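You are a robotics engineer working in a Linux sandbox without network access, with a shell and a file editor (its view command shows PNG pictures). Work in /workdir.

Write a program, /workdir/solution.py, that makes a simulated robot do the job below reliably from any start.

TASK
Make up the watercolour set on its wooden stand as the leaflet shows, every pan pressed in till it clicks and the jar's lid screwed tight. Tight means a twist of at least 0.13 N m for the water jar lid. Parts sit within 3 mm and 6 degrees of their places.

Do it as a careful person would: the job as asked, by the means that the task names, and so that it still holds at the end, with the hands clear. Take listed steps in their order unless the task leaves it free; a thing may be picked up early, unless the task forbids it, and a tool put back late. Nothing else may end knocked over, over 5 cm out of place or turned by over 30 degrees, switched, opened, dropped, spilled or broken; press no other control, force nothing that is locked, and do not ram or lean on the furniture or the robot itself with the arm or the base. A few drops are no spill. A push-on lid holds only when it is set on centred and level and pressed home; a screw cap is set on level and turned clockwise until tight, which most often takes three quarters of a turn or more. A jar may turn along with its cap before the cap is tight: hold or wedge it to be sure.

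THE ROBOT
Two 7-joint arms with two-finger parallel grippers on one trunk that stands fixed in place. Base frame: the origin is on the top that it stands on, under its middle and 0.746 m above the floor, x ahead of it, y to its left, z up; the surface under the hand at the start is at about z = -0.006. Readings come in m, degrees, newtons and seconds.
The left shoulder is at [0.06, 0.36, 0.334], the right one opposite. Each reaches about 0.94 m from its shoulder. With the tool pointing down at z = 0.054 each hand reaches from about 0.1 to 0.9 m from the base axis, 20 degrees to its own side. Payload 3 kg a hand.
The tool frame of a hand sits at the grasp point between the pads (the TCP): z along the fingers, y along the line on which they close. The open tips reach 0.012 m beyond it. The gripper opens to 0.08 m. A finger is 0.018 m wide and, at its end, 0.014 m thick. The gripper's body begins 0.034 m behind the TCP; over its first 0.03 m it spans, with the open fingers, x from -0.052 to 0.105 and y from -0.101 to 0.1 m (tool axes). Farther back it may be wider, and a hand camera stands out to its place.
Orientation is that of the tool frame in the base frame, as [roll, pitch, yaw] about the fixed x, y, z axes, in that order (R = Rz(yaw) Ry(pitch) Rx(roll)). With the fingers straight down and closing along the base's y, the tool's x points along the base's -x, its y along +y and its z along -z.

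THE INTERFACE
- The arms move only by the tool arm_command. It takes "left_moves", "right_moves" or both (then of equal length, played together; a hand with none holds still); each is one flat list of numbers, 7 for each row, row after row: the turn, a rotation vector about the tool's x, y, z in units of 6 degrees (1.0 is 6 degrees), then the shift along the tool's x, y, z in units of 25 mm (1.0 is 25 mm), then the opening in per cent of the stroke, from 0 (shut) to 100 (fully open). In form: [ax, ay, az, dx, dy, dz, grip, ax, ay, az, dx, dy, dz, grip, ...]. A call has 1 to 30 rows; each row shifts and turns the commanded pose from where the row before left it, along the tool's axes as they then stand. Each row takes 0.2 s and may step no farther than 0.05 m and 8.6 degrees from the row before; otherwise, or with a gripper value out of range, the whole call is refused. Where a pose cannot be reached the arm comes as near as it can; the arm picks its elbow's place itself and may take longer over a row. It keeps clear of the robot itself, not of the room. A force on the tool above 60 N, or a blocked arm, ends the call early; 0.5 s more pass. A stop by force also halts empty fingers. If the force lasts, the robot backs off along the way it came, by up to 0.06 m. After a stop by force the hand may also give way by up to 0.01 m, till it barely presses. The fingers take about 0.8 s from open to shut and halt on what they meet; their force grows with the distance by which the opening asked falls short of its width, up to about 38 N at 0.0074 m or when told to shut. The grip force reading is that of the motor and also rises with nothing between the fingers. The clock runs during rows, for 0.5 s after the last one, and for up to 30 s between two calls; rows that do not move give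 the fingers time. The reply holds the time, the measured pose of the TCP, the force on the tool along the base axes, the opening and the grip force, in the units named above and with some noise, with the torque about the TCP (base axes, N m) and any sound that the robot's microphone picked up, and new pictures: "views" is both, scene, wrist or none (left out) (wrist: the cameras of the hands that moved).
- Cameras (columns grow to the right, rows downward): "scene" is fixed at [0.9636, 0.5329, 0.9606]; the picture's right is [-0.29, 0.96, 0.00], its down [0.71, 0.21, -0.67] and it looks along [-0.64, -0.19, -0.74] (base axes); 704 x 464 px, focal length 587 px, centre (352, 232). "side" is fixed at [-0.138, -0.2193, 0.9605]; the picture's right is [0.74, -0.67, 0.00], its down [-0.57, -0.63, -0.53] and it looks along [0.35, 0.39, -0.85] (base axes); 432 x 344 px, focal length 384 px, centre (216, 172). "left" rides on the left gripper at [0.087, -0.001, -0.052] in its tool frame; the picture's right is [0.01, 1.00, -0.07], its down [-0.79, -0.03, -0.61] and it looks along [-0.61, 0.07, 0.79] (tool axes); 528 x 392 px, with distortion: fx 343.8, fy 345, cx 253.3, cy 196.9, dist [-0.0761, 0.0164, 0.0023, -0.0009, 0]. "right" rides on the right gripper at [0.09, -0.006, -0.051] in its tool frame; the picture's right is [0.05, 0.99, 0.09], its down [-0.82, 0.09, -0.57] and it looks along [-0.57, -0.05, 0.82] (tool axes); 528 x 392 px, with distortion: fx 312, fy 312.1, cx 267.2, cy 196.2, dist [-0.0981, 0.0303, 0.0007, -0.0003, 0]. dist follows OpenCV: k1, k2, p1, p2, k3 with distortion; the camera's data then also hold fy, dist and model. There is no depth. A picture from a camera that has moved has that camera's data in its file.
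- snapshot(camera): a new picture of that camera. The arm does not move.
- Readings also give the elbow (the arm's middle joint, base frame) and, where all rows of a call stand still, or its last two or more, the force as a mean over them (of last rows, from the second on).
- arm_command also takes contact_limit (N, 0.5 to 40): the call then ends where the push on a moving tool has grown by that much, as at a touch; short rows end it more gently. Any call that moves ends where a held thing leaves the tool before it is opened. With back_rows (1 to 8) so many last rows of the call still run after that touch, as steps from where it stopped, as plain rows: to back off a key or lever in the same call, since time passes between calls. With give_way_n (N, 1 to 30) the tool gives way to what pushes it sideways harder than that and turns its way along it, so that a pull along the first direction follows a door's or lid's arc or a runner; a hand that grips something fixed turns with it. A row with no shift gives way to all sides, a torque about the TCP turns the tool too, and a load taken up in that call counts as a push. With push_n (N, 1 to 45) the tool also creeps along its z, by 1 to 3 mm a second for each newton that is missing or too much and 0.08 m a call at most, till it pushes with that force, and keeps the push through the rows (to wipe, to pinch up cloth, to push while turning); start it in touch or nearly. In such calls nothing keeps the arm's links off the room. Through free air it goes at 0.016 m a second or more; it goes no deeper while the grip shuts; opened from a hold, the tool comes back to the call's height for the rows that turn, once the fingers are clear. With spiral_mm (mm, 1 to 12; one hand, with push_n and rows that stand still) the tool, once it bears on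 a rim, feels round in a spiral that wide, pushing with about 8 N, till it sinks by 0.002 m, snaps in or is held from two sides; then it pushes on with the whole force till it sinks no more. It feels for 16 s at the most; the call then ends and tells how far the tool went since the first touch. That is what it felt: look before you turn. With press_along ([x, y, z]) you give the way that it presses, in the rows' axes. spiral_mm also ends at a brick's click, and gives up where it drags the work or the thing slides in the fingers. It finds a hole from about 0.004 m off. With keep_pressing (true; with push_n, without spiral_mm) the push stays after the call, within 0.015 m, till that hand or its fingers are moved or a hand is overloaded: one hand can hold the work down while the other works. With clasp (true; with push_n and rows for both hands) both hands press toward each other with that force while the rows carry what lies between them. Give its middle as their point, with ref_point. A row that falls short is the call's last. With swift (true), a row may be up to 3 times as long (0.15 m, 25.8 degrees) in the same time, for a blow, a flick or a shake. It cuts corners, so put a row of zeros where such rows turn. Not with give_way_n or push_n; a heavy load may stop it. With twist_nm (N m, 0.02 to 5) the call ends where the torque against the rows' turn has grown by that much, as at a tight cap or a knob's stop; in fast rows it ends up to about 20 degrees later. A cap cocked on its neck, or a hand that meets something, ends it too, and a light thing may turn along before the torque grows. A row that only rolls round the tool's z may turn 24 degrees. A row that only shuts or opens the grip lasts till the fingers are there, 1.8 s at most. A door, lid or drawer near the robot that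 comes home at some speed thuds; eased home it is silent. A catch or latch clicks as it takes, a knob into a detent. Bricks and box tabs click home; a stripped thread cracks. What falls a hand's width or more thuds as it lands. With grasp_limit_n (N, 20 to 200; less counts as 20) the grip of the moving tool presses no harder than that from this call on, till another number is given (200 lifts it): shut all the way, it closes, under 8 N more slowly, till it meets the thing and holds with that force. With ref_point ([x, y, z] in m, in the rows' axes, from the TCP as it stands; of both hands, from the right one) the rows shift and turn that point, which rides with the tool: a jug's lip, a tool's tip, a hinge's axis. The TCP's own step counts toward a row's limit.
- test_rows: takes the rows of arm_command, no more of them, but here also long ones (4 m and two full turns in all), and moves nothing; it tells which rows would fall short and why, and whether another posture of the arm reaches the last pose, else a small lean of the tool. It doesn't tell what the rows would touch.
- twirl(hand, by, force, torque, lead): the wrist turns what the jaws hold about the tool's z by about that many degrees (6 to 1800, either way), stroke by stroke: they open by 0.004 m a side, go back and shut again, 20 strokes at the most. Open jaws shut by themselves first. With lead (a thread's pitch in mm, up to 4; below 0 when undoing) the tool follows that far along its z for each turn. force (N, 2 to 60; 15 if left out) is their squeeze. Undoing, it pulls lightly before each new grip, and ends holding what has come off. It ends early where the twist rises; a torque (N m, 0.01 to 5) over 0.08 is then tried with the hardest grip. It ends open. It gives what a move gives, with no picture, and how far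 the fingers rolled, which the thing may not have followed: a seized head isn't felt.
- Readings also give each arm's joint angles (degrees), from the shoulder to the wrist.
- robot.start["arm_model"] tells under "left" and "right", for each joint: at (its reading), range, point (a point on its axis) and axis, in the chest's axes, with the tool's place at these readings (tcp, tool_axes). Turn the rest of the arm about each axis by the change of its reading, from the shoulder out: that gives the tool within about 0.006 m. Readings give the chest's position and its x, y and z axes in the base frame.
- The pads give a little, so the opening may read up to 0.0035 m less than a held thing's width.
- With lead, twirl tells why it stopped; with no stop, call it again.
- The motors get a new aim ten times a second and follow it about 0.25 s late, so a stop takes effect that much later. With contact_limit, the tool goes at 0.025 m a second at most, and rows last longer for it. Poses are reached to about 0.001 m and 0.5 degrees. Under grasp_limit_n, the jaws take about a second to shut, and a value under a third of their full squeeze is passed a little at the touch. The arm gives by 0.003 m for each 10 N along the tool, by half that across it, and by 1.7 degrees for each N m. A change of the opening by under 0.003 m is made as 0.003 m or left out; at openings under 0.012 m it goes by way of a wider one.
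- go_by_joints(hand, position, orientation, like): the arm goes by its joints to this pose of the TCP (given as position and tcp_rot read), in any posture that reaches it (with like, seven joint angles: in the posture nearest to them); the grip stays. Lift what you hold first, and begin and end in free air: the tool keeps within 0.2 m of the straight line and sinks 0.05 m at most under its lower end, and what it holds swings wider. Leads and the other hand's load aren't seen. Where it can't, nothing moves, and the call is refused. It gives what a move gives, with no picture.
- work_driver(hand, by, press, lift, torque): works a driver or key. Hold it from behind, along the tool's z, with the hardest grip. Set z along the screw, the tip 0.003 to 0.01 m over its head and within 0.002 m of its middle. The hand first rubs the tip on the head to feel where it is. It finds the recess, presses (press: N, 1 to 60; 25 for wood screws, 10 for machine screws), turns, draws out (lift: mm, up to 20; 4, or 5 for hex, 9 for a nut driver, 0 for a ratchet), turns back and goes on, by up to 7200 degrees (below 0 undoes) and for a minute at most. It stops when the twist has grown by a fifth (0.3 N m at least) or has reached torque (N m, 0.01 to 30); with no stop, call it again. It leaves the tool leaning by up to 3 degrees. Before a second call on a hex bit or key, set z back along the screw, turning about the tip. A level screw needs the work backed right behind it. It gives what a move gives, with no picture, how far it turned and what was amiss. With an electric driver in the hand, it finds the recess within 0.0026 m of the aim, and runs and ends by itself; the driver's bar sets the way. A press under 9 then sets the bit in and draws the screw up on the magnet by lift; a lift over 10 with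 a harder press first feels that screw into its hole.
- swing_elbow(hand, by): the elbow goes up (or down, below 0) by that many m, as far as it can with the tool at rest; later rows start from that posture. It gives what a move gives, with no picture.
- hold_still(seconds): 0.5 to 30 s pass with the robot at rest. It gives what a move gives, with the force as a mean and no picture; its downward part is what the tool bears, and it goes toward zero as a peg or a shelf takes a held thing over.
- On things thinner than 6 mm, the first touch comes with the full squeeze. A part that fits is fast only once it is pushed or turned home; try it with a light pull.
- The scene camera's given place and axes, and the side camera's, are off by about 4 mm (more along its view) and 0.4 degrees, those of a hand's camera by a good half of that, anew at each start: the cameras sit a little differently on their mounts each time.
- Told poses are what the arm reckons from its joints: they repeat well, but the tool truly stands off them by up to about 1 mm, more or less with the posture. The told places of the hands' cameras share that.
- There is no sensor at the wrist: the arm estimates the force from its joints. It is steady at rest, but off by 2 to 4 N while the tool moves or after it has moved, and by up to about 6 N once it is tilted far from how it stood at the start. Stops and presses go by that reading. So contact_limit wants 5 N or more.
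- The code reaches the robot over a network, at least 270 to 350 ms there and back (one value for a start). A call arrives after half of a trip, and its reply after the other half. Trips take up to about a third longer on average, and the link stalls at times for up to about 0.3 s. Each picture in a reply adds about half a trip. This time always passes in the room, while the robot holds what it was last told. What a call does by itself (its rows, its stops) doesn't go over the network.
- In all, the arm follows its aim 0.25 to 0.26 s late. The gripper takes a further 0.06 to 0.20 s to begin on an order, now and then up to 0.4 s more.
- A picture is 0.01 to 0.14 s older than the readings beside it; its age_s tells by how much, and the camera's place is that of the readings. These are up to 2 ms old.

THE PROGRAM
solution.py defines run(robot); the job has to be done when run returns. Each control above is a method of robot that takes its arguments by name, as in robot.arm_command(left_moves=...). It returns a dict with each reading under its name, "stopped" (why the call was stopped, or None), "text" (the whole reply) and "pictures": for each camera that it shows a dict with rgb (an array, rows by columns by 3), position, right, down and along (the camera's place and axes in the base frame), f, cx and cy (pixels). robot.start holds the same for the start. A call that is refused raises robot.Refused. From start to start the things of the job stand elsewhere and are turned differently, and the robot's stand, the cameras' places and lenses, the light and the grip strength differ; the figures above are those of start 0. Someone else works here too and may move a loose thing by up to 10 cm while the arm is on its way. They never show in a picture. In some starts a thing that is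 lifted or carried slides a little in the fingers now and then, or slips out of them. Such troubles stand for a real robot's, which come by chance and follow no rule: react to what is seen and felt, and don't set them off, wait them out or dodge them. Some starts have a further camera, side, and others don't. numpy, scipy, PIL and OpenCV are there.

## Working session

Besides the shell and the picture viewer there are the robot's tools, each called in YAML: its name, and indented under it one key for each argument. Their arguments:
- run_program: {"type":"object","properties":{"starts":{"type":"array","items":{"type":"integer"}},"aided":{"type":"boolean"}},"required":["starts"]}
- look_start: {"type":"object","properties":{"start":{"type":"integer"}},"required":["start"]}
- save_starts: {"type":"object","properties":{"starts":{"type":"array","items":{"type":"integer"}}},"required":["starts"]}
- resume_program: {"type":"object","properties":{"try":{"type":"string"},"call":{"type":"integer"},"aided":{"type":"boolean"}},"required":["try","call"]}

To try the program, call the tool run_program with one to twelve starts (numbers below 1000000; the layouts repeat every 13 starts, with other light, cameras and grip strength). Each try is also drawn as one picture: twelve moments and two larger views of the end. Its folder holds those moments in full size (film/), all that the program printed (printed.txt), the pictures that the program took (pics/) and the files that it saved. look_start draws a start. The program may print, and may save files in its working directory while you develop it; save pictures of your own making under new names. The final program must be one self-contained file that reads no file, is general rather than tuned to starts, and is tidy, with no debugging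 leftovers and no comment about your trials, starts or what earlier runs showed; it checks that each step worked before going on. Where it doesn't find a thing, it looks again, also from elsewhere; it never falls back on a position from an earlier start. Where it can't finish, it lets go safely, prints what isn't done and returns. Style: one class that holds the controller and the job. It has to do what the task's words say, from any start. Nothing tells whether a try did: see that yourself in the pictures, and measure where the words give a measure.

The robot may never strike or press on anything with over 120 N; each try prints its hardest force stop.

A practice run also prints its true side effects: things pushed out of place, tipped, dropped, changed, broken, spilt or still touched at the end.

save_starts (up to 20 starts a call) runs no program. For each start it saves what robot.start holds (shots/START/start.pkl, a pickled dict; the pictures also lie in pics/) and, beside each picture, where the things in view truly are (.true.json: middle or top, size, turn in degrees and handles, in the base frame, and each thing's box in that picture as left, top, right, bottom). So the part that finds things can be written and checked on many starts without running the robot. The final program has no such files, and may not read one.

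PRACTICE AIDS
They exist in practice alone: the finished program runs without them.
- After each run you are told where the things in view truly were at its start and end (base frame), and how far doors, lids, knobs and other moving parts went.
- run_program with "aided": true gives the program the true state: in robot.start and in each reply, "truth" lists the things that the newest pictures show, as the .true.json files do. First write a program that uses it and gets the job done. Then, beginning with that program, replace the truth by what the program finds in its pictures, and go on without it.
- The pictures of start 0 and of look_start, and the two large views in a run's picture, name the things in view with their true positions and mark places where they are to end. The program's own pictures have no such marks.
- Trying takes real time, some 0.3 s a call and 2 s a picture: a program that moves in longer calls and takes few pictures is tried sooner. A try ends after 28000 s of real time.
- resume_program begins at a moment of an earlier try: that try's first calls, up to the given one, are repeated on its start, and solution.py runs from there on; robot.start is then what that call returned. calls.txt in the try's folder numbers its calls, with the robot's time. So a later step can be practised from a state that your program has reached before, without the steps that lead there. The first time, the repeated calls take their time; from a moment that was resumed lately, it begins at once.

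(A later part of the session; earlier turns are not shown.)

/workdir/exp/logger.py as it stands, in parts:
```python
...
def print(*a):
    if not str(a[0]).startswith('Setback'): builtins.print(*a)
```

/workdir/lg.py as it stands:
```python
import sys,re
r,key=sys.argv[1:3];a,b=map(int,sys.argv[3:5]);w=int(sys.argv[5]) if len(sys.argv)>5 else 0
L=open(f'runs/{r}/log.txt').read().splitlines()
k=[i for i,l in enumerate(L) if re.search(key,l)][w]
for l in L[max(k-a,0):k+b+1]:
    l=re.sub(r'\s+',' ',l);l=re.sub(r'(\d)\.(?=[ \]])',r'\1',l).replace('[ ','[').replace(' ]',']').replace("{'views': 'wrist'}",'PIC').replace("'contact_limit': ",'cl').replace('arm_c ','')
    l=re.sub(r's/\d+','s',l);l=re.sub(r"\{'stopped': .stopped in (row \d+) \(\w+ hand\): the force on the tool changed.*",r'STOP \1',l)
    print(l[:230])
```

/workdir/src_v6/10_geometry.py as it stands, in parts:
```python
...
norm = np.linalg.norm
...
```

```bash
cd /workdir && python lg.py 036_start216 'PLAN black lid' 0 400 | grep -E 'twirl|track|SEAT|NIP|OVER|PIC' | sed -E "s/'force': 20, //;s/, 'lead': 3.0//" | cut -c1-190; python lg.py 036_start207 'no hand gets at the white dish' 3 1; grep 'found white dish' runs/036_start207/log.txt; python ev.py runs/036_start207 | grep -E 'dish|jar'; python lg.py 036_start200 'does not get there' 6 1
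```

```text
 #527 1237s l [120.7 -55.2 93.4] [-180 -36 180] F [-1 -1 -2] w 53 PIC 
 track black lid q 0.79 0.79 shown 1 col 2.09 [2.29 -0.25 -0.62 0 0 0] [70.54 -53.53 -3.38]
 #529 1240s l [75.3 -53.1 28.4] [-180 -36 180] F [-1 0 -3] w 53 PIC 
 track black lid q 0.9 0.92 shown 1 col 1.9 [-0.96 0.27 2.12 0 0 -0] [69.76 -54.15 -1.26]
 #534 1250s l [273.7 35.9 144.9] [180 -36 134] F [-2 -1 -4] w 36.6 PIC 
 #536 1253s l [239.1 66.2 81.2] [180 -36 134] F [2 -1 -2] w 36.6 PIC 
 #541 1262s l [239.1 66.6 81.1] [180 -36 134] F [0 -0 -3] w 65.6 PIC 
 #543 1266s l [271.7 32.6 145.8] [180 -36 134] F [-1 -1 -2] w 65.6 PIC 
 track black lid q 0.85 0.87 shown 1 col 2.86 [0.13 0.4 -1.77 0 0 0] [236.31 69.25 47.79]
 SEAT black lid True [0.13 0.4 -1.77 0 0 0]
 #547 1281s twirl l [236 69.1 58.2] [180 0 154] F [-0 0 -0] w 58.1 {'by': 60, 'torque': 0.18} {'fingers rolled': 60.0, 'strokes': 1}
 #549 1292s twirl l [236.4 69.1 56.3] [180 -0 154] F [-1 -0 -2] w 58.1 {'by': 60, 'torque': 0.18} {'fingers rolled': 60.0, 'strokes': 1}
 #551 1302s twirl l [235.5 69.6 55.5] [180 0 154] F [1 -0 -2] w 58.3 {'by': 60, 'torque': 0.18} {'fingers rolled': 60.0, 'strokes': 1}
 #553 1313s twirl l [236.6 70.2 56.5] [-180 -0 154] F [-1 1 -2] w 58.3 {'by': 60, 'torque': 0.18} {'fingers rolled': 60.0, 'strokes': 1}
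 #555 1323s twirl l [236.4 69.5 55.2] [180 0 154] F [-2 1 -2] w 58.1 {'by': 60, 'torque': 0.18} {'fingers rolled': 60.0, 'strokes': 1}
 #557 1334s twirl l [235.6 69.8 54.1] [-180 0 154] F [-1 -0 -2] w 58.1 {'by': 60, 'torque': 0.18} {'fingers rolled': 60.0, 'strokes': 1}
 #559 1343s twirl l [236.3 69.4 55.3] [180 -0 -171] F [-2 1 -1] w 58.3 {'by': 25, 'torque': 0.08} {'fingers rolled': 25.0, 'strokes': 1}
 #561 1352s twirl l [235.9 69.6 54.6] [180 0 -171] F [-2 -0 -1] w 58.3 {'by': 25, 'torque': 0.08} {'fingers rolled': 25.0, 'strokes': 1}
 #563 1360s twirl l [236.2 69.9 54] [-180 -0 -171] F [-2 1 -1] w 58 {'by': 25, 'torque': 0.08} {'fingers rolled': 25.0, 'strokes': 1}
 #565 1369s twirl l [236.3 69.4 53.9] [-180 0 -171] F [-2 1 -2] w 57.5 {'by': 25, 'torque': 0.08} {'fingers rolled': 25.0, 'strokes': 1}
 #567 1378s twirl l [236.5 69.9 54.5] [180 -0 -171] F [-2 0 -2] w 57.8 {'by': 25, 'torque': 0.08} {'fingers rolled': 25.0, 'strokes': 1}
 #569 1386s twirl l [236.1 69.7 53.5] [180 0 -171] F [-2 0 -2] w 58.1 {'by': 25, 'torque': 0.08} {'fingers rolled': 25.0, 'strokes': 1}
 #571 1395s twirl l [235.7 70.3 53.9] [-180 -0 -171] F [-1 -1 -3] w 58.3 {'by': 25, 'torque': 0.08} {'fingers rolled': 25.0, 'strokes': 1}
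 #573 1404s twirl l [235.5 69.4 54.6] [180 0 -171] F [-1 -0 -1] w 58.1 {'by': 25, 'torque': 0.08} {'fingers rolled': 25.0, 'strokes': 1}
 #575 1412s twirl l [236.3 69.5 53.8] [180 0 -171] F [-3 -1 -2] w 57.5 {'by': 25, 'torque': 0.08} {'fingers rolled': 25.0, 'strokes': 1}
 #577 1421s twirl l [236.3 69.6 53.9] [-180 0 -171] F [-2 1 -2] w 57.5 {'by': 25, 'torque': 0.08} {'fingers rolled': 25.0, 'strokes': 1}
 #579 1429s twirl l [236.4 69.6 53.7] [-180 0 -171] F [-3 1 -1] w 58.1 {'by': 25, 'torque': 0.08} {'fingers rolled': 25.0, 'strokes': 1}
 #658 1525s twirl l [236.2 69.5 54.3] [180 0 -171] F [-2 0 -1] w 58.3 {'by': 25, 'torque': 0.08} {'fingers rolled': 25.0, 'strokes': 1}
NIP 24 -0.11 0.18 -0.03
NIP 26.4 -0.03 0.37 -0.03
 #733 1612s l [236.7 70 74.1] [-180 -0 -146] F [-2 0 -2] w 77 PIC 
 #735 1615s l [235.8 70.3 154.2] [-180 -0 -146] F [-2 -0 -4] w 77 PIC 
 track black lid q 0.95 1 shown 0.7 col 0.48 [0.56 -1.36 -1.93 0 0 0] [234.87 68.28 45.16]
 SEAT black lid True [0.69 -0.96 -3.69 0 0 0]
 #737 1619s l [229.8 112.8 151] [-180 -28 150] F [-2 -2 -1] w 80.1 PIC 
 OVER pale pink eraser True 1 [-0.16 0.28 0 0 0 0.13]
 OVER white dish True 1 [-0.01 0.41 0 0 0 -0]
 OVER white dish True 1 [-0.23 -0.32 0 0 0 0]
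 OVER black lid True 0.92 [-1.12 0.15 0 0 0 0]
 #739 1623s l [354.8 191.8 157.5] [-180 -12 150] F [-2 -0 -2] w 80.1 PIC 
 OVER yellow pencil True 0.9 [-2.35 0.56 0 0 0 0.32]
 OVER blue wash brush True 0.98 [-1.64 1 0 0 0 0.23]
 OVER red round brush True 0.98 [-1.4 -0.59 0 0 0 0.13]
 stand 0.86 207 [0.03 0.03 -0.02 0 0 -0.03]
 track pale pink eraser q 0.87 0.93 shown 0.9 col 1.35 [0.19 0.86 0.74 0 0 0.17] [310.37 -140.08 16.98]
 SEAT pale pink eraser True [0.19 0.86 0.74 0 0 0.17]
TROUBLE no hand gets at the white dish
 #315 718s l [328.4 -140.5 125.7] [-180 12 -1] F [-1 -2 -3] w 48 
found white dish [ 179.89 -379.71    4.65] 95 q 1. 1. cost 1.91 [1.91 1.91]  [24.45 24.45  9.13] 0.
found white dish [ 167.91 -287.62    4.65] 95 q 0.92 1. cost 4.42 [4.42 4.42]  [24.45 24.45  9.13] 0.
found white dish [ 179.07 -379.39    4.09] 114 q 0.78 1. cost 6.91 [6.91]  [24.45 24.45  9.13] 0.
#293 659s ink eraser l-12 g-2.32 i0.34 ok(0.2,0.9,0.7) <no hand gets at white dish> found[179, -379, 4] c7#324
#324 739s white dish r53 g-1.9 i-0.1 ok(-0.3,-0.8,-0.8)
#342 773s white dish r53 g-2.9 i-0.0 ok(1.1,-0.2,-0.8)
#360 807s t blue jar r36 VIA g-0.32 i1. OFF(-49.5,-38.7,5.7,0,0,0)
#376 845s t blue jar r12 OFF(-49.5,-38.5,5.3,0,0,-1) g-0.82 i8.74 i6.34 i6.14 i7.44 i7.44 i7.14 i8.44 i8.14 OFF(0.1,-0.6,2.8,-7,0,-1)
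#408 901s t blue jar r0 OFF(0.1,-0.6,2.8,-8,0,-1) g-1.02 i0.04 ok(-0.1,0.4,0.0)
 #278 612s r [246.7 180.8 117] [180 12 -63] F [1 -1 0] w 47.4 PIC 
 track brown pan q 0.77 0.77 shown 1 col 2.14 [1.07 0.8 0.02 0 0 0.33] [236.59 198.05 5.75]
 #279 614s r [237.2 196.7 38.5] [180 12 -62] F [0 -1 0] w 47.4 
 #280 615s r [237.1 196.5 38.6] [180 12 -62] F [0 -0 0] w 47.4 PIC 
 track brown pan q 0.68 0.59 shown 1 col 1.13 [-0.36 0.09 0.71 0 0 -0.47] [236.68 197.68 6.46]
 #281 617s r [237.8 196.7 26.6] [-180 12 -63] F [1 -1 1] w 36.3 {cl9} STOP row 5
TROUBLE the hand does not get there
 #282 618s r [237.8 196.7 26.7] [-180 12 -63] F [1 -1 0] w 36.3 
```

```bash
cd /workdir && grep -l truly runs/036_start216/*.txt; for r in runs/03[456]*/log.txt runs/020*/log.txt; do echo -n "${r:5:12} "; grep -E '(SEAT|OVER) \w+ (pencil|wash|round)' $r | sed -E 's/ +/ /g; s/\[ /[/; s/ (SEAT|OVER) \w+ (\w)[a-z ]* (True|False)[^[]*\[(\S+) (\S+).*/\1\2 \4/' | tr '\n' ' ' | sed 's/SEAT/S/g;s/OVER/O/g'; echo; done; cat > tr.py <<'E'
"""errors of the true end places (pasted on stdin, one 'at the end' line for each start)"""
import sys,re,numpy as np
from scipy.optimize import least_squares
W=[(-132+26.5*i,y) for y in(-12,-68) for i in range(6)]
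for l in sys.stdin:
    T=[(n.strip(),np.array([float(x),float(y)])*1000,float(a)) for n,x,y,a in re.findall(r'([a-z ]+?) (?:middle )?\[(\S+), (\S+), \S+\], turned (\S+)',l)]
    if not T:continue
    def loc(v,p):
        a=np.radians(v[2]);return (p-v[:2])@np.array([[np.cos(a),-np.sin(a)],[np.sin(a),np.cos(a)]])
    def err(v,n,p):
        c=W if 'pan' in n else [(116,-67),(116,-5)] if 'dish' in n else [{'stand':(0,0),'jar':(116,63),'eraser':(50,-40),'pencil':(-58,82.5),'brush':(-56.3,57 if 'wash' in n else 31.5)}[n.split()[-1]]]
        return min((loc(v,p)-np.multiply(q,v[3]) for q in c),key=np.linalg.norm)
    v=least_squares(lambda v:np.concatenate([err(v,n,p) for n,p,_ in T if 'brush' not in n and 'pencil' not in n]),[*T[0][1],T[0][2],1.02]).x
    print(l[:4],v.round(2),'others max %.1f'%max(np.linalg.norm(err(v,n,p)) for n,p,_ in T if 'brush' not in n and 'pencil' not in n),*[n.split()[-2]+str(err(v,n,p).round(1)) for n,p,_ in T if 'brush' in n or 'pencil' in n])
E
python tr.py <<'E'
216: wooden paint stand middle [0.274, 0.192, 0.006], turned -136.0 degrees; mixing dish middle [0.19, 0.118, 0.011], turned 15.0 degrees; mixing dish middle [0.147, 0.162, 0.011], turned -55.0 degrees; square water jar middle [0.236, 0.07, 0.025], turned 44.0 degrees; block eraser middle [0.212, 0.187, 0.01], turned -136.0 degrees; red round brush middle [0.335, 0.21, 0.02], turned -136.0 degrees; blue wash brush middle [0.354, 0.192, 0.02], turned -136.0 degrees; yellow sketching pencil middle [0.373, 0.176, 0.02], turned -136.0 degrees; white paint pan middle [0.358, 0.29, 0.01], turned -136.0 degrees; yellow paint pan middle [0.339, 0.272, 0.01], turned -136.0 degrees; teal paint pan middle [0.321, 0.254, 0.01], turned -136.0 degrees; red paint pan middle [0.302, 0.236, 0.01], turned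 -136.0 degrees; purple paint pan middle [0.265, 0.201, 0.01], turned -137.0 degrees; blue paint pan middle [0.32, 0.329, 0.01], turned -136.0 degrees
199: wooden paint stand middle [0.322, 0.113, 0.017], turned -89.0 degrees; mixing dish middle [0.317, -0.011, 0.022], turned -34.0 degrees; square water jar middle [0.39, -0.01, 0.037], turned -1.0 degrees; red round brush middle [0.354, 0.172, 0.032], turned -90.0 degrees; blue wash brush middle [0.382, 0.173, 0.032], turned -89.0 degrees; yellow sketching pencil middle [0.41, 0.176, 0.032], turned -89.0 degrees; white paint pan middle [0.307, 0.254, 0.021], turned -89.0 degrees; orange paint pan middle [0.309, 0.112, 0.021], turned -89.0 degrees; blue paint pan middle [0.248, 0.253, 0.021], turned -89.0 degrees
E
```

```text
034_start195 Sp -2.17 Sw 0.26 Sr -0.47 Op 0.04 Ow 0.22 Or 0.98 
034_start197 Sp -0.09 Sw 0.81 Sr -0.25 Op 0.14 Ow 0.61 Or 0.48 
034_start201 
034_start203 
035_start138 Sp -0.33 Sw 0.04 Sr 0.36 Op 0.08 Ow 0.06 Or 0.05 
035_start201 Sp -0.11 Sw -0.55 Sr -0.22 Op 0.01 Ow 0.59 Or 0.71 
035_start203 Sp 2.37 Sp 2.64 Sp -2.5 Sp -0.23 Sw 1.86 Sr -1. Op -1.53 Ow -1. Or 0.64 
035_start214 Sp -0.15 Sw -0.63 Sr -0.5 Op 0.14 Ow -0.02 Or 0.41 
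036_start199 Sp 0.38 Sw 0.8 Sr 2.14 Sr 0.72 Op -0.15 Ow 0.2 Or 0.48 
036_start200 Sp 1.14 Sw -0.58 Sr -0.13 Op 0.3 Ow 0.58 Or 0.75 
036_start204 Sp 0.34 Sw -0.52 Sr 0.58 Op -0.07 Ow -0.4 Or -0.64 
036_start205 Sp -0.52 Sw -0.67 Sr 0.06 Op 0.83 Ow 0.53 Or -0.27 
036_start207 Sp 0.69 Sw 0.56 Sr 0.36 Op 0.07 Ow 0.03 Or 0.22 
036_start216 Sp -0.51 Sw -0.1 Sr 0.46 Op -2.35 Ow -1.64 Or -1.4 
020_start157 Sp 2.35 Sp 2.67 Sp -3.9 Sp -4.38 Sp 0.86 Sw 0.22 Sr 0.03 Op 1.01 Ow 0.78 Or 0.34 
020_start158 Sp 0.28 Sw -0.05 Sr -0.58 Op -0.05 Ow 0.27 Or 0.56 
020_start159 Sp 0.28 Sw 0.96 Sr -0.22 Op 0.17 Ow 0.33 Or 0.18 
020_start161 Sp -1.27 Sw 0.01 Sr 1.39 Op 1.95 Ow 0.19 Or -1.53 
020_start162 
020_start163 Sp -1.26 Sw 0.59 Sr 0.18 Op 1.83 Ow 0.19 Or 0.73 
020_start165 Sp 2.92 Sp 1. Sw -0.01 Sr -0.4 Op -0.19 Ow 0.41 Or 0.63 
020_start166 Sp 0.63 Sw -0.19 Sr -0.3 Op 0.29 Ow 0.1 Or -0.03 
020_start167 Sp 0.76 Sw -0.16 Sr 0.4 Op 0.37 Ow 0.8 Or 0.15 
216: [ 273.8   192.58 -136.      0.97] others max 1.1 round[-1.5 -0.6] wash[-2.7  0.8] sketching[-3.6  0.8]
199: [321.6  112.95 -89.46   1.07] others max 0.6 round[ 1.3 -0.7] wash[0.6 0.1] sketching[-0.3  0.9]
```

```bash
cd /workdir && ls && wc -l src/* && cat src/80*
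```

```text
bench.py
build.py
chk.py
crop.py
dev.py
ed.py
ev.py
exp
fit1.pkl
fit1.py
kin.py
lg.py
m1.py
m2.py
m3.py
m4.py
mc.py
mc2.out
mc2.py
mc3.out
mc3.py
mont.py
mount1.pkl
names.py
ortho.py
pics
runs
shots
solution.py
solution_v5_final.py
src
src_v1
src_v2
src_v3
src_v4
src_v5
src_v6
start0
sticks.pkl
t1.py
t10.py
t11.py
t12.py
t13.py
t14.py
t15.py
t16.py
t17.py
t18.py
t19.py
t2.py
t20.py
t21.py
t22.py
t23.py
t24.py
t25.py
t26.py
t27.py
t28.py
t29.py
t3.py
t30.py
t31.py
t32.py
t33.py
t4.py
t40.py
t41.py
t42.py
t43.py
t44.py
t45.py
t46.py
t47.py
t48.py
t49.py
t5.py
t50.py
t51.py
t52.py
t53.py
t6.py
t7.py
t8.py
t9.py
tab.py
tr.py
v
vis0.py
    98 src/10_geometry.py
   131 src/20_arm.py
   242 src/30_vision.py
    81 src/40_models.py
   183 src/45_parts.py
   245 src/50_control.py
   335 src/60_looking.py
   135 src/70_planning.py
   342 src/80_work.py
  1792 total

    # ------------------------------------------------------------ handling

    def offset(self, part):
        """The part's pose as seen from its seat."""
        return inv(self.stand @ part.seat) @ part.pose

    def sits(self, part):
        """Whether the part lies in its seat, fast or not."""
        kind, off = part.kind, self.offset(part)
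        aside, rise = norm(off[:2, 3]), off[Z, 3] + np.abs(off[Z, :2]) @ kind.half[:2] / 2
        twist = (heading_of(off) + kind.symmetry / 2) % kind.symmetry - kind.symmetry / 2
        if kind.fallen or part.cocked or tilt_of(off) > 8 or (abs(twist) > 4 and not kind.round):
            return False
        if kind.name == 'lid':
            return aside < 3.5 and -LID_TRAVEL - 3 < rise < 3
        return aside < (5 if part.bedded and not kind.long else 2) and -4 < rise < 2 + CLICK_DEPTH * (kind.name == 'pan')

    def lose(self, part):
        """Has the part looked for anew, with some doubt about the place that it was thought to be in."""
        part.found = part.seated = part.bedded = False
        part.mirages.append(part.pose[:2, 3])

    def inspect(self, part, pictures):
        """Brings a part's pose up to date with a picture from above it and maybe a closer one, and checks its seat."""
        kind = part.kind
        if self.on_stand(part.pose):
            self.track_stand(pictures)
        solids = self.things(part) + self.fixtures()
        fit = locate(pictures, kind, part.pose, solids, 0 if kind.long else 6 * (len(pictures) > 1 or tilt_of(part.pose) > 4))
        last = fit_pose(pictures[-1:], kind.edges, fit.pose, (0.3, 0.3, 0, 0, 0, 0), solids)
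        unlike = min(self.misfits([part], kind, picture, fit.pose, solids)[0] for picture in pictures)
        log('  track', part.name, 'q', fit.quality, last.quality, 'shown', fit.shown, 'col', unlike, fit.values, fit.pose[:3, 3])  #D
        if not (last.quality > 0.7 * SURE and fit.shown > 0.25 and unlike < LIKE):
            self.lose(part)
            raise RuntimeError(f'the {part.name} is no longer there')
        part.pose = fit.pose
        part.seated = self.sits(part)
        if self.on_stand(part.pose) and len(pictures) > 1: log('  SEAT', part.name, part.seated, to_vector(self.offset(part)))  #D

    def arrive(self, *goals, **options):
        self.nudge(*goals, **options)
        require(norm(to_vector(inv(self.tool()) @ goals[-1])) < 3.5, 'the hand does not get there')

    def withdraw(self):
        """Draws the hand back from its work, going on where a slip stops it."""
        for _ in range(3 * (self.work is not None)):
            ways = (20, HOVER) if self.tool()[Z, 3] < self.work[Z, 3] + 20 else (HOVER,)
            if not self.glide(*(backed(self.work, way) for way in ways))['stopped']:
                break
        self.work = None

    def check_held(self):
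        require(abs(self.width() - self.girth) < 3, f'the {self.held.name} slipped out of the grip')

    def take(self, part, move):
        """Looks at the part from close by and, unless it turns out to be in its seat, grips it and lifts it."""
        grip, width = move.take.grip, move.take.width
        self.head_for(move.take.side, move.take.posture, part.pose @ grip)
        self.opening[self.side] = min(width + 14, STROKE)
        pictures = [self.take_picture()]
        self.inspect(part, pictures)
        self.work = part.pose @ grip
        self.arrive(backed(self.work, 20))
        self.inspect(part, pictures + [self.take_picture()])
        self.work = part.pose @ grip
        if not part.seated:
            others = self.things(part) + self.fixtures()
            for slack in (14, 8, LET_GO):
                self.opening[self.side] = min(width + slack, STROKE)
                if distances(apply(backed(self.work, 2), gripper_points(width + slack)), others).min() > 1:
                    break
            self.arrive(self.work, pace=4, contact_limit=9)
            self.set_opening(0)
            require(-5 < self.width() - width < 2, f'the {part.name} is not squarely in the fingers')
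            hold = inv(self.tool()) @ part.pose
            pitch = to_vector(hold @ grip)[4]  # the shut fingers have squared the part up in all other respects
            self.hold = shift(*hold[:3, 3] * [1, 0, 1]) @ turn(Y, pitch) @ inv(turn_of(move.put.grip))
            self.held, self.girth = part, self.width()
            part.pose, part.bedded, part.cocked = self.tool() @ self.hold, False, False
            log('  gripped', self.width() - width, to_vector(hold @ grip), part.name, to_vector(self.hold))  #D
        self.withdraw()

    def put(self, grip, spot):
        """Carries what is held to a spot, or else to its seat, lined up by sight; lowers it until it bears and lets go."""
        part = self.held

        def goal():
            return (self.stand @ part.seat if spot is None else spot) @ inv(self.hold)

        self.check_held()
        self.head_for(self.side, grip.posture, goal())
        pictures = []
        for ways in ((HOVER, 20), ()):
            self.check_held()
            if spot is None:
                pictures.append(self.take_picture())
                self.track_stand(pictures)
            self.work = goal()
            if ways:
                self.arrive(*(backed(self.work, way) for way in ways))
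        lid, rises = part.kind.name == 'lid', {}
        for aside in LID_WIGGLES if lid else WIGGLES:
            rises[aside] = self.lower(aside, grip.hold.short)
            if spot is not None or rises[aside] < grip.hold.short:
                break
        else:
            require(not lid or part.tries > 2, 'the lid does not find the neck')
            self.lower(min(rises, key=rises.get), grip.hold.short)
        part.bedded = spot is None and rises[aside] < 0
        self.let_go()

    def lower(self, aside, short):
        """Lowers what is held until it bears, a little aside from its goal; returns by how much it stays too high."""
        aim = shift(*apply(turn(Z, heading_of(self.work, Y) - 90), [(*aside, 0)])[0]) @ self.work
        self.nudge(backed(aim, 8), pace=4, contact_limit=7)
        bears = self.nudge(backed(aim, 7), backed(aim, -1.5), pace=1.2, contact_limit=7)['stopped']
        self.check_held()
        log('  INSERT', self.held.name, aside, self.tool()[:3, 3] - self.work[:3, 3], self.force())  #D
        rise = self.tool()[Z, 3] - self.work[Z, 3] - (3.2 if self.held.kind.name == 'pan' else 2.2)
        require(bears or rise < short + 2, 'the hand does not get there')
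        return rise

    def let_go(self):
        """Eases off and opens the fingers just clear of what they hold."""
        self.held.pose = self.work @ self.hold
        self.aim[self.side] = shift(z=self.tool()[Z, 3] - self.aim[self.side][Z, 3]) @ self.aim[self.side]
        self.set_opening(self.width() + LET_GO + 1)
        self.held = None

    def heard_click(self):
        return any('snap' in sound or 'click' in sound for sound in self.sounds)

    def leave(self, part):
        """Draws the hand back from a part, and inspects that on the way unless it has clicked home or been tipped over."""
        self.glide(backed(self.work, 20), pace=8)
        if part.kind.name == 'pan' and self.sits(part) and self.heard_click():
            part.pose, part.seated, part.fast = self.stand @ part.seat, True, True
        elif tilt_of(part.pose) > 45:
            part.found = False
        else:
            self.opening[self.side] = min(self.opening[self.side] + 24, STROKE)
            close = self.take_picture()
            self.withdraw()
            self.inspect(part, [self.take_picture(), close])
        self.withdraw()

    def press(self, part):
        """Presses a pan home with the shut fingers, harder and harder until it clicks."""
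        self.work = self.hover_over([self.stand @ part.seat @ shift(z=part.kind.half[Z] + CLICK_DEPTH)], LEANS, 0, part)
        self.arrive(backed(self.work, 20), backed(self.work, 5))
        self.nudge(backed(self.work, 3), backed(self.work, -3), pace=2)
        for force in PRESSES:
            if not self.heard_click():
                aside, deeper = 0.4 * GIVE * self.force()[:2], GIVE * (force - abs(self.force()[Z]))
                self.glide(shift(*aside, -deeper) @ self.aim[self.side], pace=2)
        log('  PRESSED', part.name, self.heard_click(), self.force(), self.tool()[:3, 3] - self.work[:3, 3], 180 - tilt_of(self.work))  #D
        self.glide(backed(self.work, 2), pace=5)
        self.leave(part)
        require(part.fast, f'the {part.name} does not click')

    def nip_up(self):
        """Turns the lid on in small steps; it is tight once the twist has twice risen, and fallen as the fingers let go."""
        opening, idle, proofs = self.opening[self.side], self.twist(), 0
        for step in turn(Z, np.arange(0.4, 30, 0.4)):
            if self.opening[self.side]:
                self.set_opening(0)
            self.glide(self.work @ step)
            loaded = self.twist()
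            if loaded - idle > AMPLE:
                self.set_opening(opening)
                log('NIP', heading_of(step), idle, loaded, self.twist())  #D
                idle = self.twist()
                proofs += loaded - idle > TIGHT
                if proofs == 2:
                    break
        self.set_opening(opening)
        self.glide(self.work)
        return proofs == 2

    def tighten(self, part):
        """Screws the lid down on the jar, which its square well keeps from turning."""
        kind, travel = part.kind, LID_TRAVEL * self.size
        sunk = np.clip(-self.offset(part)[Z, 3], 0, travel)
        place = self.stand @ part.seat @ shift(z=-kind.half[Z] / 3 - sunk)
        self.work = self.hover_over(place @ turn(Z, (0, -35, -75)), [0], 2 * kind.half[X] + 14, part)
        top = shift(z=sunk) @ self.work
        self.arrive(backed(self.work, 20))
        self.arrive(self.work, pace=4, contact_limit=9)
        for _ in range(40):
            stroke, torque = (60, TIGHT) if sunk < travel - 1 else (25, SNUG)
            reply = self.call('twirl', hand=self.side, by=stroke, force=20, torque=torque, lead=LID_PITCH)
            sunk += LID_PITCH * reply.get('fingers rolled', 0) / 360
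            self.aim[self.side], self.work = self.tool(), shift(z=-min(sunk, travel)) @ top
            self.glide(self.work)
            tight = (bool(reply['stopped']) or sunk > travel + 1.5) and self.nip_up()
            if tight or sunk > travel + LID_PITCH:
                break
        log('TWIRL', tight, sunk, travel)  #D
        self.leave(part)
        part.fast = tight and part.seated and max(sunk, -self.offset(part)[Z, 3]) > 0.6 * travel
        if not part.fast:
            part.cocked, part.seated = True, False
            raise RuntimeError(f'the {part.name} does not screw down')

    def rake(self, part):
        """Slides a part out of a tight corner with the shut fingers."""
        for way, touch, lift in islice(self.rakings(part), 12):
            with suppress(RuntimeError):
                self.work = self.hover_over([shift(*touch + share * way) for share in (0, 0.5, 1)], LEANS[:7], 0, part)
                break
        require(self.work is not None, f'no hand gets at the {part.name}')
        self.arrive(backed(self.work, 20))
        self.nudge(backed(self.work, -6), pace=1.2, contact_limit=6)
        start = backed(self.tool(), lift)
        self.glide(start, shift(*way) @ start, pace=4, contact_limit=8 if lift > 0 else 22)
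        self.work = self.tool()
        log('RAKED', part.name, way, self.work[:3, 3] - start[:3, 3], lift, start[Z, 3] - touch[Z])  #D
        part.pose, part.found = shift(*self.work[:2, 3] - start[:2, 3]) @ part.pose, False
        self.withdraw()

    def make_room(self, part):
        """Slides the stand a little by its middle rest, if a hand can hardly get at a part's seat."""
        way, rest = self.way_to_room(part), shift(*np.multiply(REST_GRIP, self.size))
        if not way.any():
            return
        place = self.stand @ rest
        grip = inv(self.stand) @ self.hover_over([place, shift(*way + (0, 0, 15)) @ place], LEANS[:5], 24, headings=(90, 270))
        self.track_stand([self.take_picture()])
        require(norm((self.stand @ rest - place)[:3, 3]) < 10, 'the stand has been moved')
        self.work = self.stand @ grip
        self.arrive(backed(self.work, 20))
        self.arrive(self.work, pace=4, contact_limit=9)
        self.set_opening(0)
        require(3 < self.width() < 11, 'the rest is not in the fingers')
        start = self.tool()
        self.nudge(shift(*way) @ start, pace=4, contact_limit=18)
        self.work = self.tool()
        log('SLID', part.name, way, (self.work - start)[:3, 3], self.force(), self.width())  #D
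        way = (self.work - start)[:3, 3] * [1, 1, 0]
        self.slid += way
        self.note_stand(shift(*way) @ self.stand)
        self.set_opening(24)
        self.withdraw()
        self.track_stand([self.take_picture()])

    def recover(self, move):
        """Gets the hand free and clear after a mishap; what it still holds goes back to where it came from."""
        self.glide()
        if self.held and self.width() > 4 and move:
            with suppress(RuntimeError):
                self.withdraw()
                self.girth = self.width()
                self.put(move.take, self.held.pose)
            self.glide()
        if self.held and self.width() > 4:
            self.nudge(shift(z=self.table - self.tool()[Z, 3]) @ self.tool(), pace=4, contact_limit=7)
            self.work, self.held.found = self.tool(), False
            self.let_go()
        elif self.held:
            self.held.pose, self.held.found, self.held = self.tool(), False, None
        elif self.opening[self.side] == 0 and self.width() > 4:
            self.set_opening(self.width() + LET_GO + 1)
        self.withdraw()

    # ------------------------------------------------------------ the order of work

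    def attempt(self, part):
        """Finds a lost part, or else moves it once and makes it fast if it is then in its seat."""
        move = self.venture = None
        self.sounds.clear()
        dump(self)  #D
        try:
            if not part.found:
                self.search([part], [])
                return
            part.tries += 1
            if part.tries % 3 == 1:
                self.make_room(part)
            if not part.seated:
                takes = [take for take in self.grips_at(part, part.pose) if take.cost < HOPELESS or part.tries % 2]
                if not takes:
                    self.rake(part)
                    return
                move = self.plan(part, takes)
                self.take(part, move)
            if self.held:
                self.put(move.put, move.put.spot)
                self.leave(part)
            if part.seated and not part.fast:
                (self.press if part.kind.name == 'pan' else self.tighten)(part)
        except RuntimeError as trouble:
            log('TROUBLE', trouble)  #D
            print(f'Setback: {trouble}.')
            if self.venture:
                self.balked.append(self.venture)
            self.recover(move)
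            if not self.venture or part.tries % 3 == 0:
                self.lose(part)
            if part.kind.round:
                part.pose = part.pose @ turn(Z, 7)  # offers the grips between those that were weighed

    def finish(self, parts):
        """Works at the parts until all are fast in their seats: first lost ones, then those on the stand, awkward ones last."""
        while left := [part for part in parts if not (part.seated and part.fast)]:
            part = min(left, key=lambda part: (part.tries >= TRIES, part.found, not self.on_stand(part.pose), part.tries // 3))
            require(part.tries < TRIES, f'the {part.name} cannot be fitted')
            self.attempt(part)

    def look_over(self, parts):
        """Has those of the parts inspected again that lay loose in their seats and now seem to have moved."""
        covered = ('pan', 'jar') if any(part.kind.name == 'lid' for part in parts) else ('pan',)
        for long in (False, True):
            group = [part for part in parts if part.kind.name not in covered and part.kind.long == long]
            if group and (picture := self.view(np.mean([part.pose[:3, 3] for part in group], 0), 220)):
                self.track_stand([picture])
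                for part in group:
                    fit = fit_pose([picture], part.kind.edges, part.pose, (3, 3, 0, 0, 0, 3), self.things(part) + self.fixtures())
                    part.seated = fit.quality > SURE and norm(fit.values[:2]) < 2.5
                    log('  OVER', part.name, part.seated, fit.quality, fit.values)  #D

    def run(self):
        try:
            self.take_stock()
            for step in sorted({part.step for part in self.parts}):
                due = [part for part in self.parts if part.step <= step]
                self.finish(due)
                self.look_over(due)
                self.finish(due)
            print('The watercolour set is made up.')
        except Exception as trouble:
            log(traceback.format_exc())  #D
            left = [part.name for part in self.parts if not (part.seated and part.fast)]
            print(f'Stopped, because {trouble}. Not done: {", ".join(left) or "the whole set"}.')
        with suppress(RuntimeError):
            self.recover(None)
            self.travel(PARKED)
        dump(self)  #D


def run(robot):
    WatercolourJob(robot).run()
```

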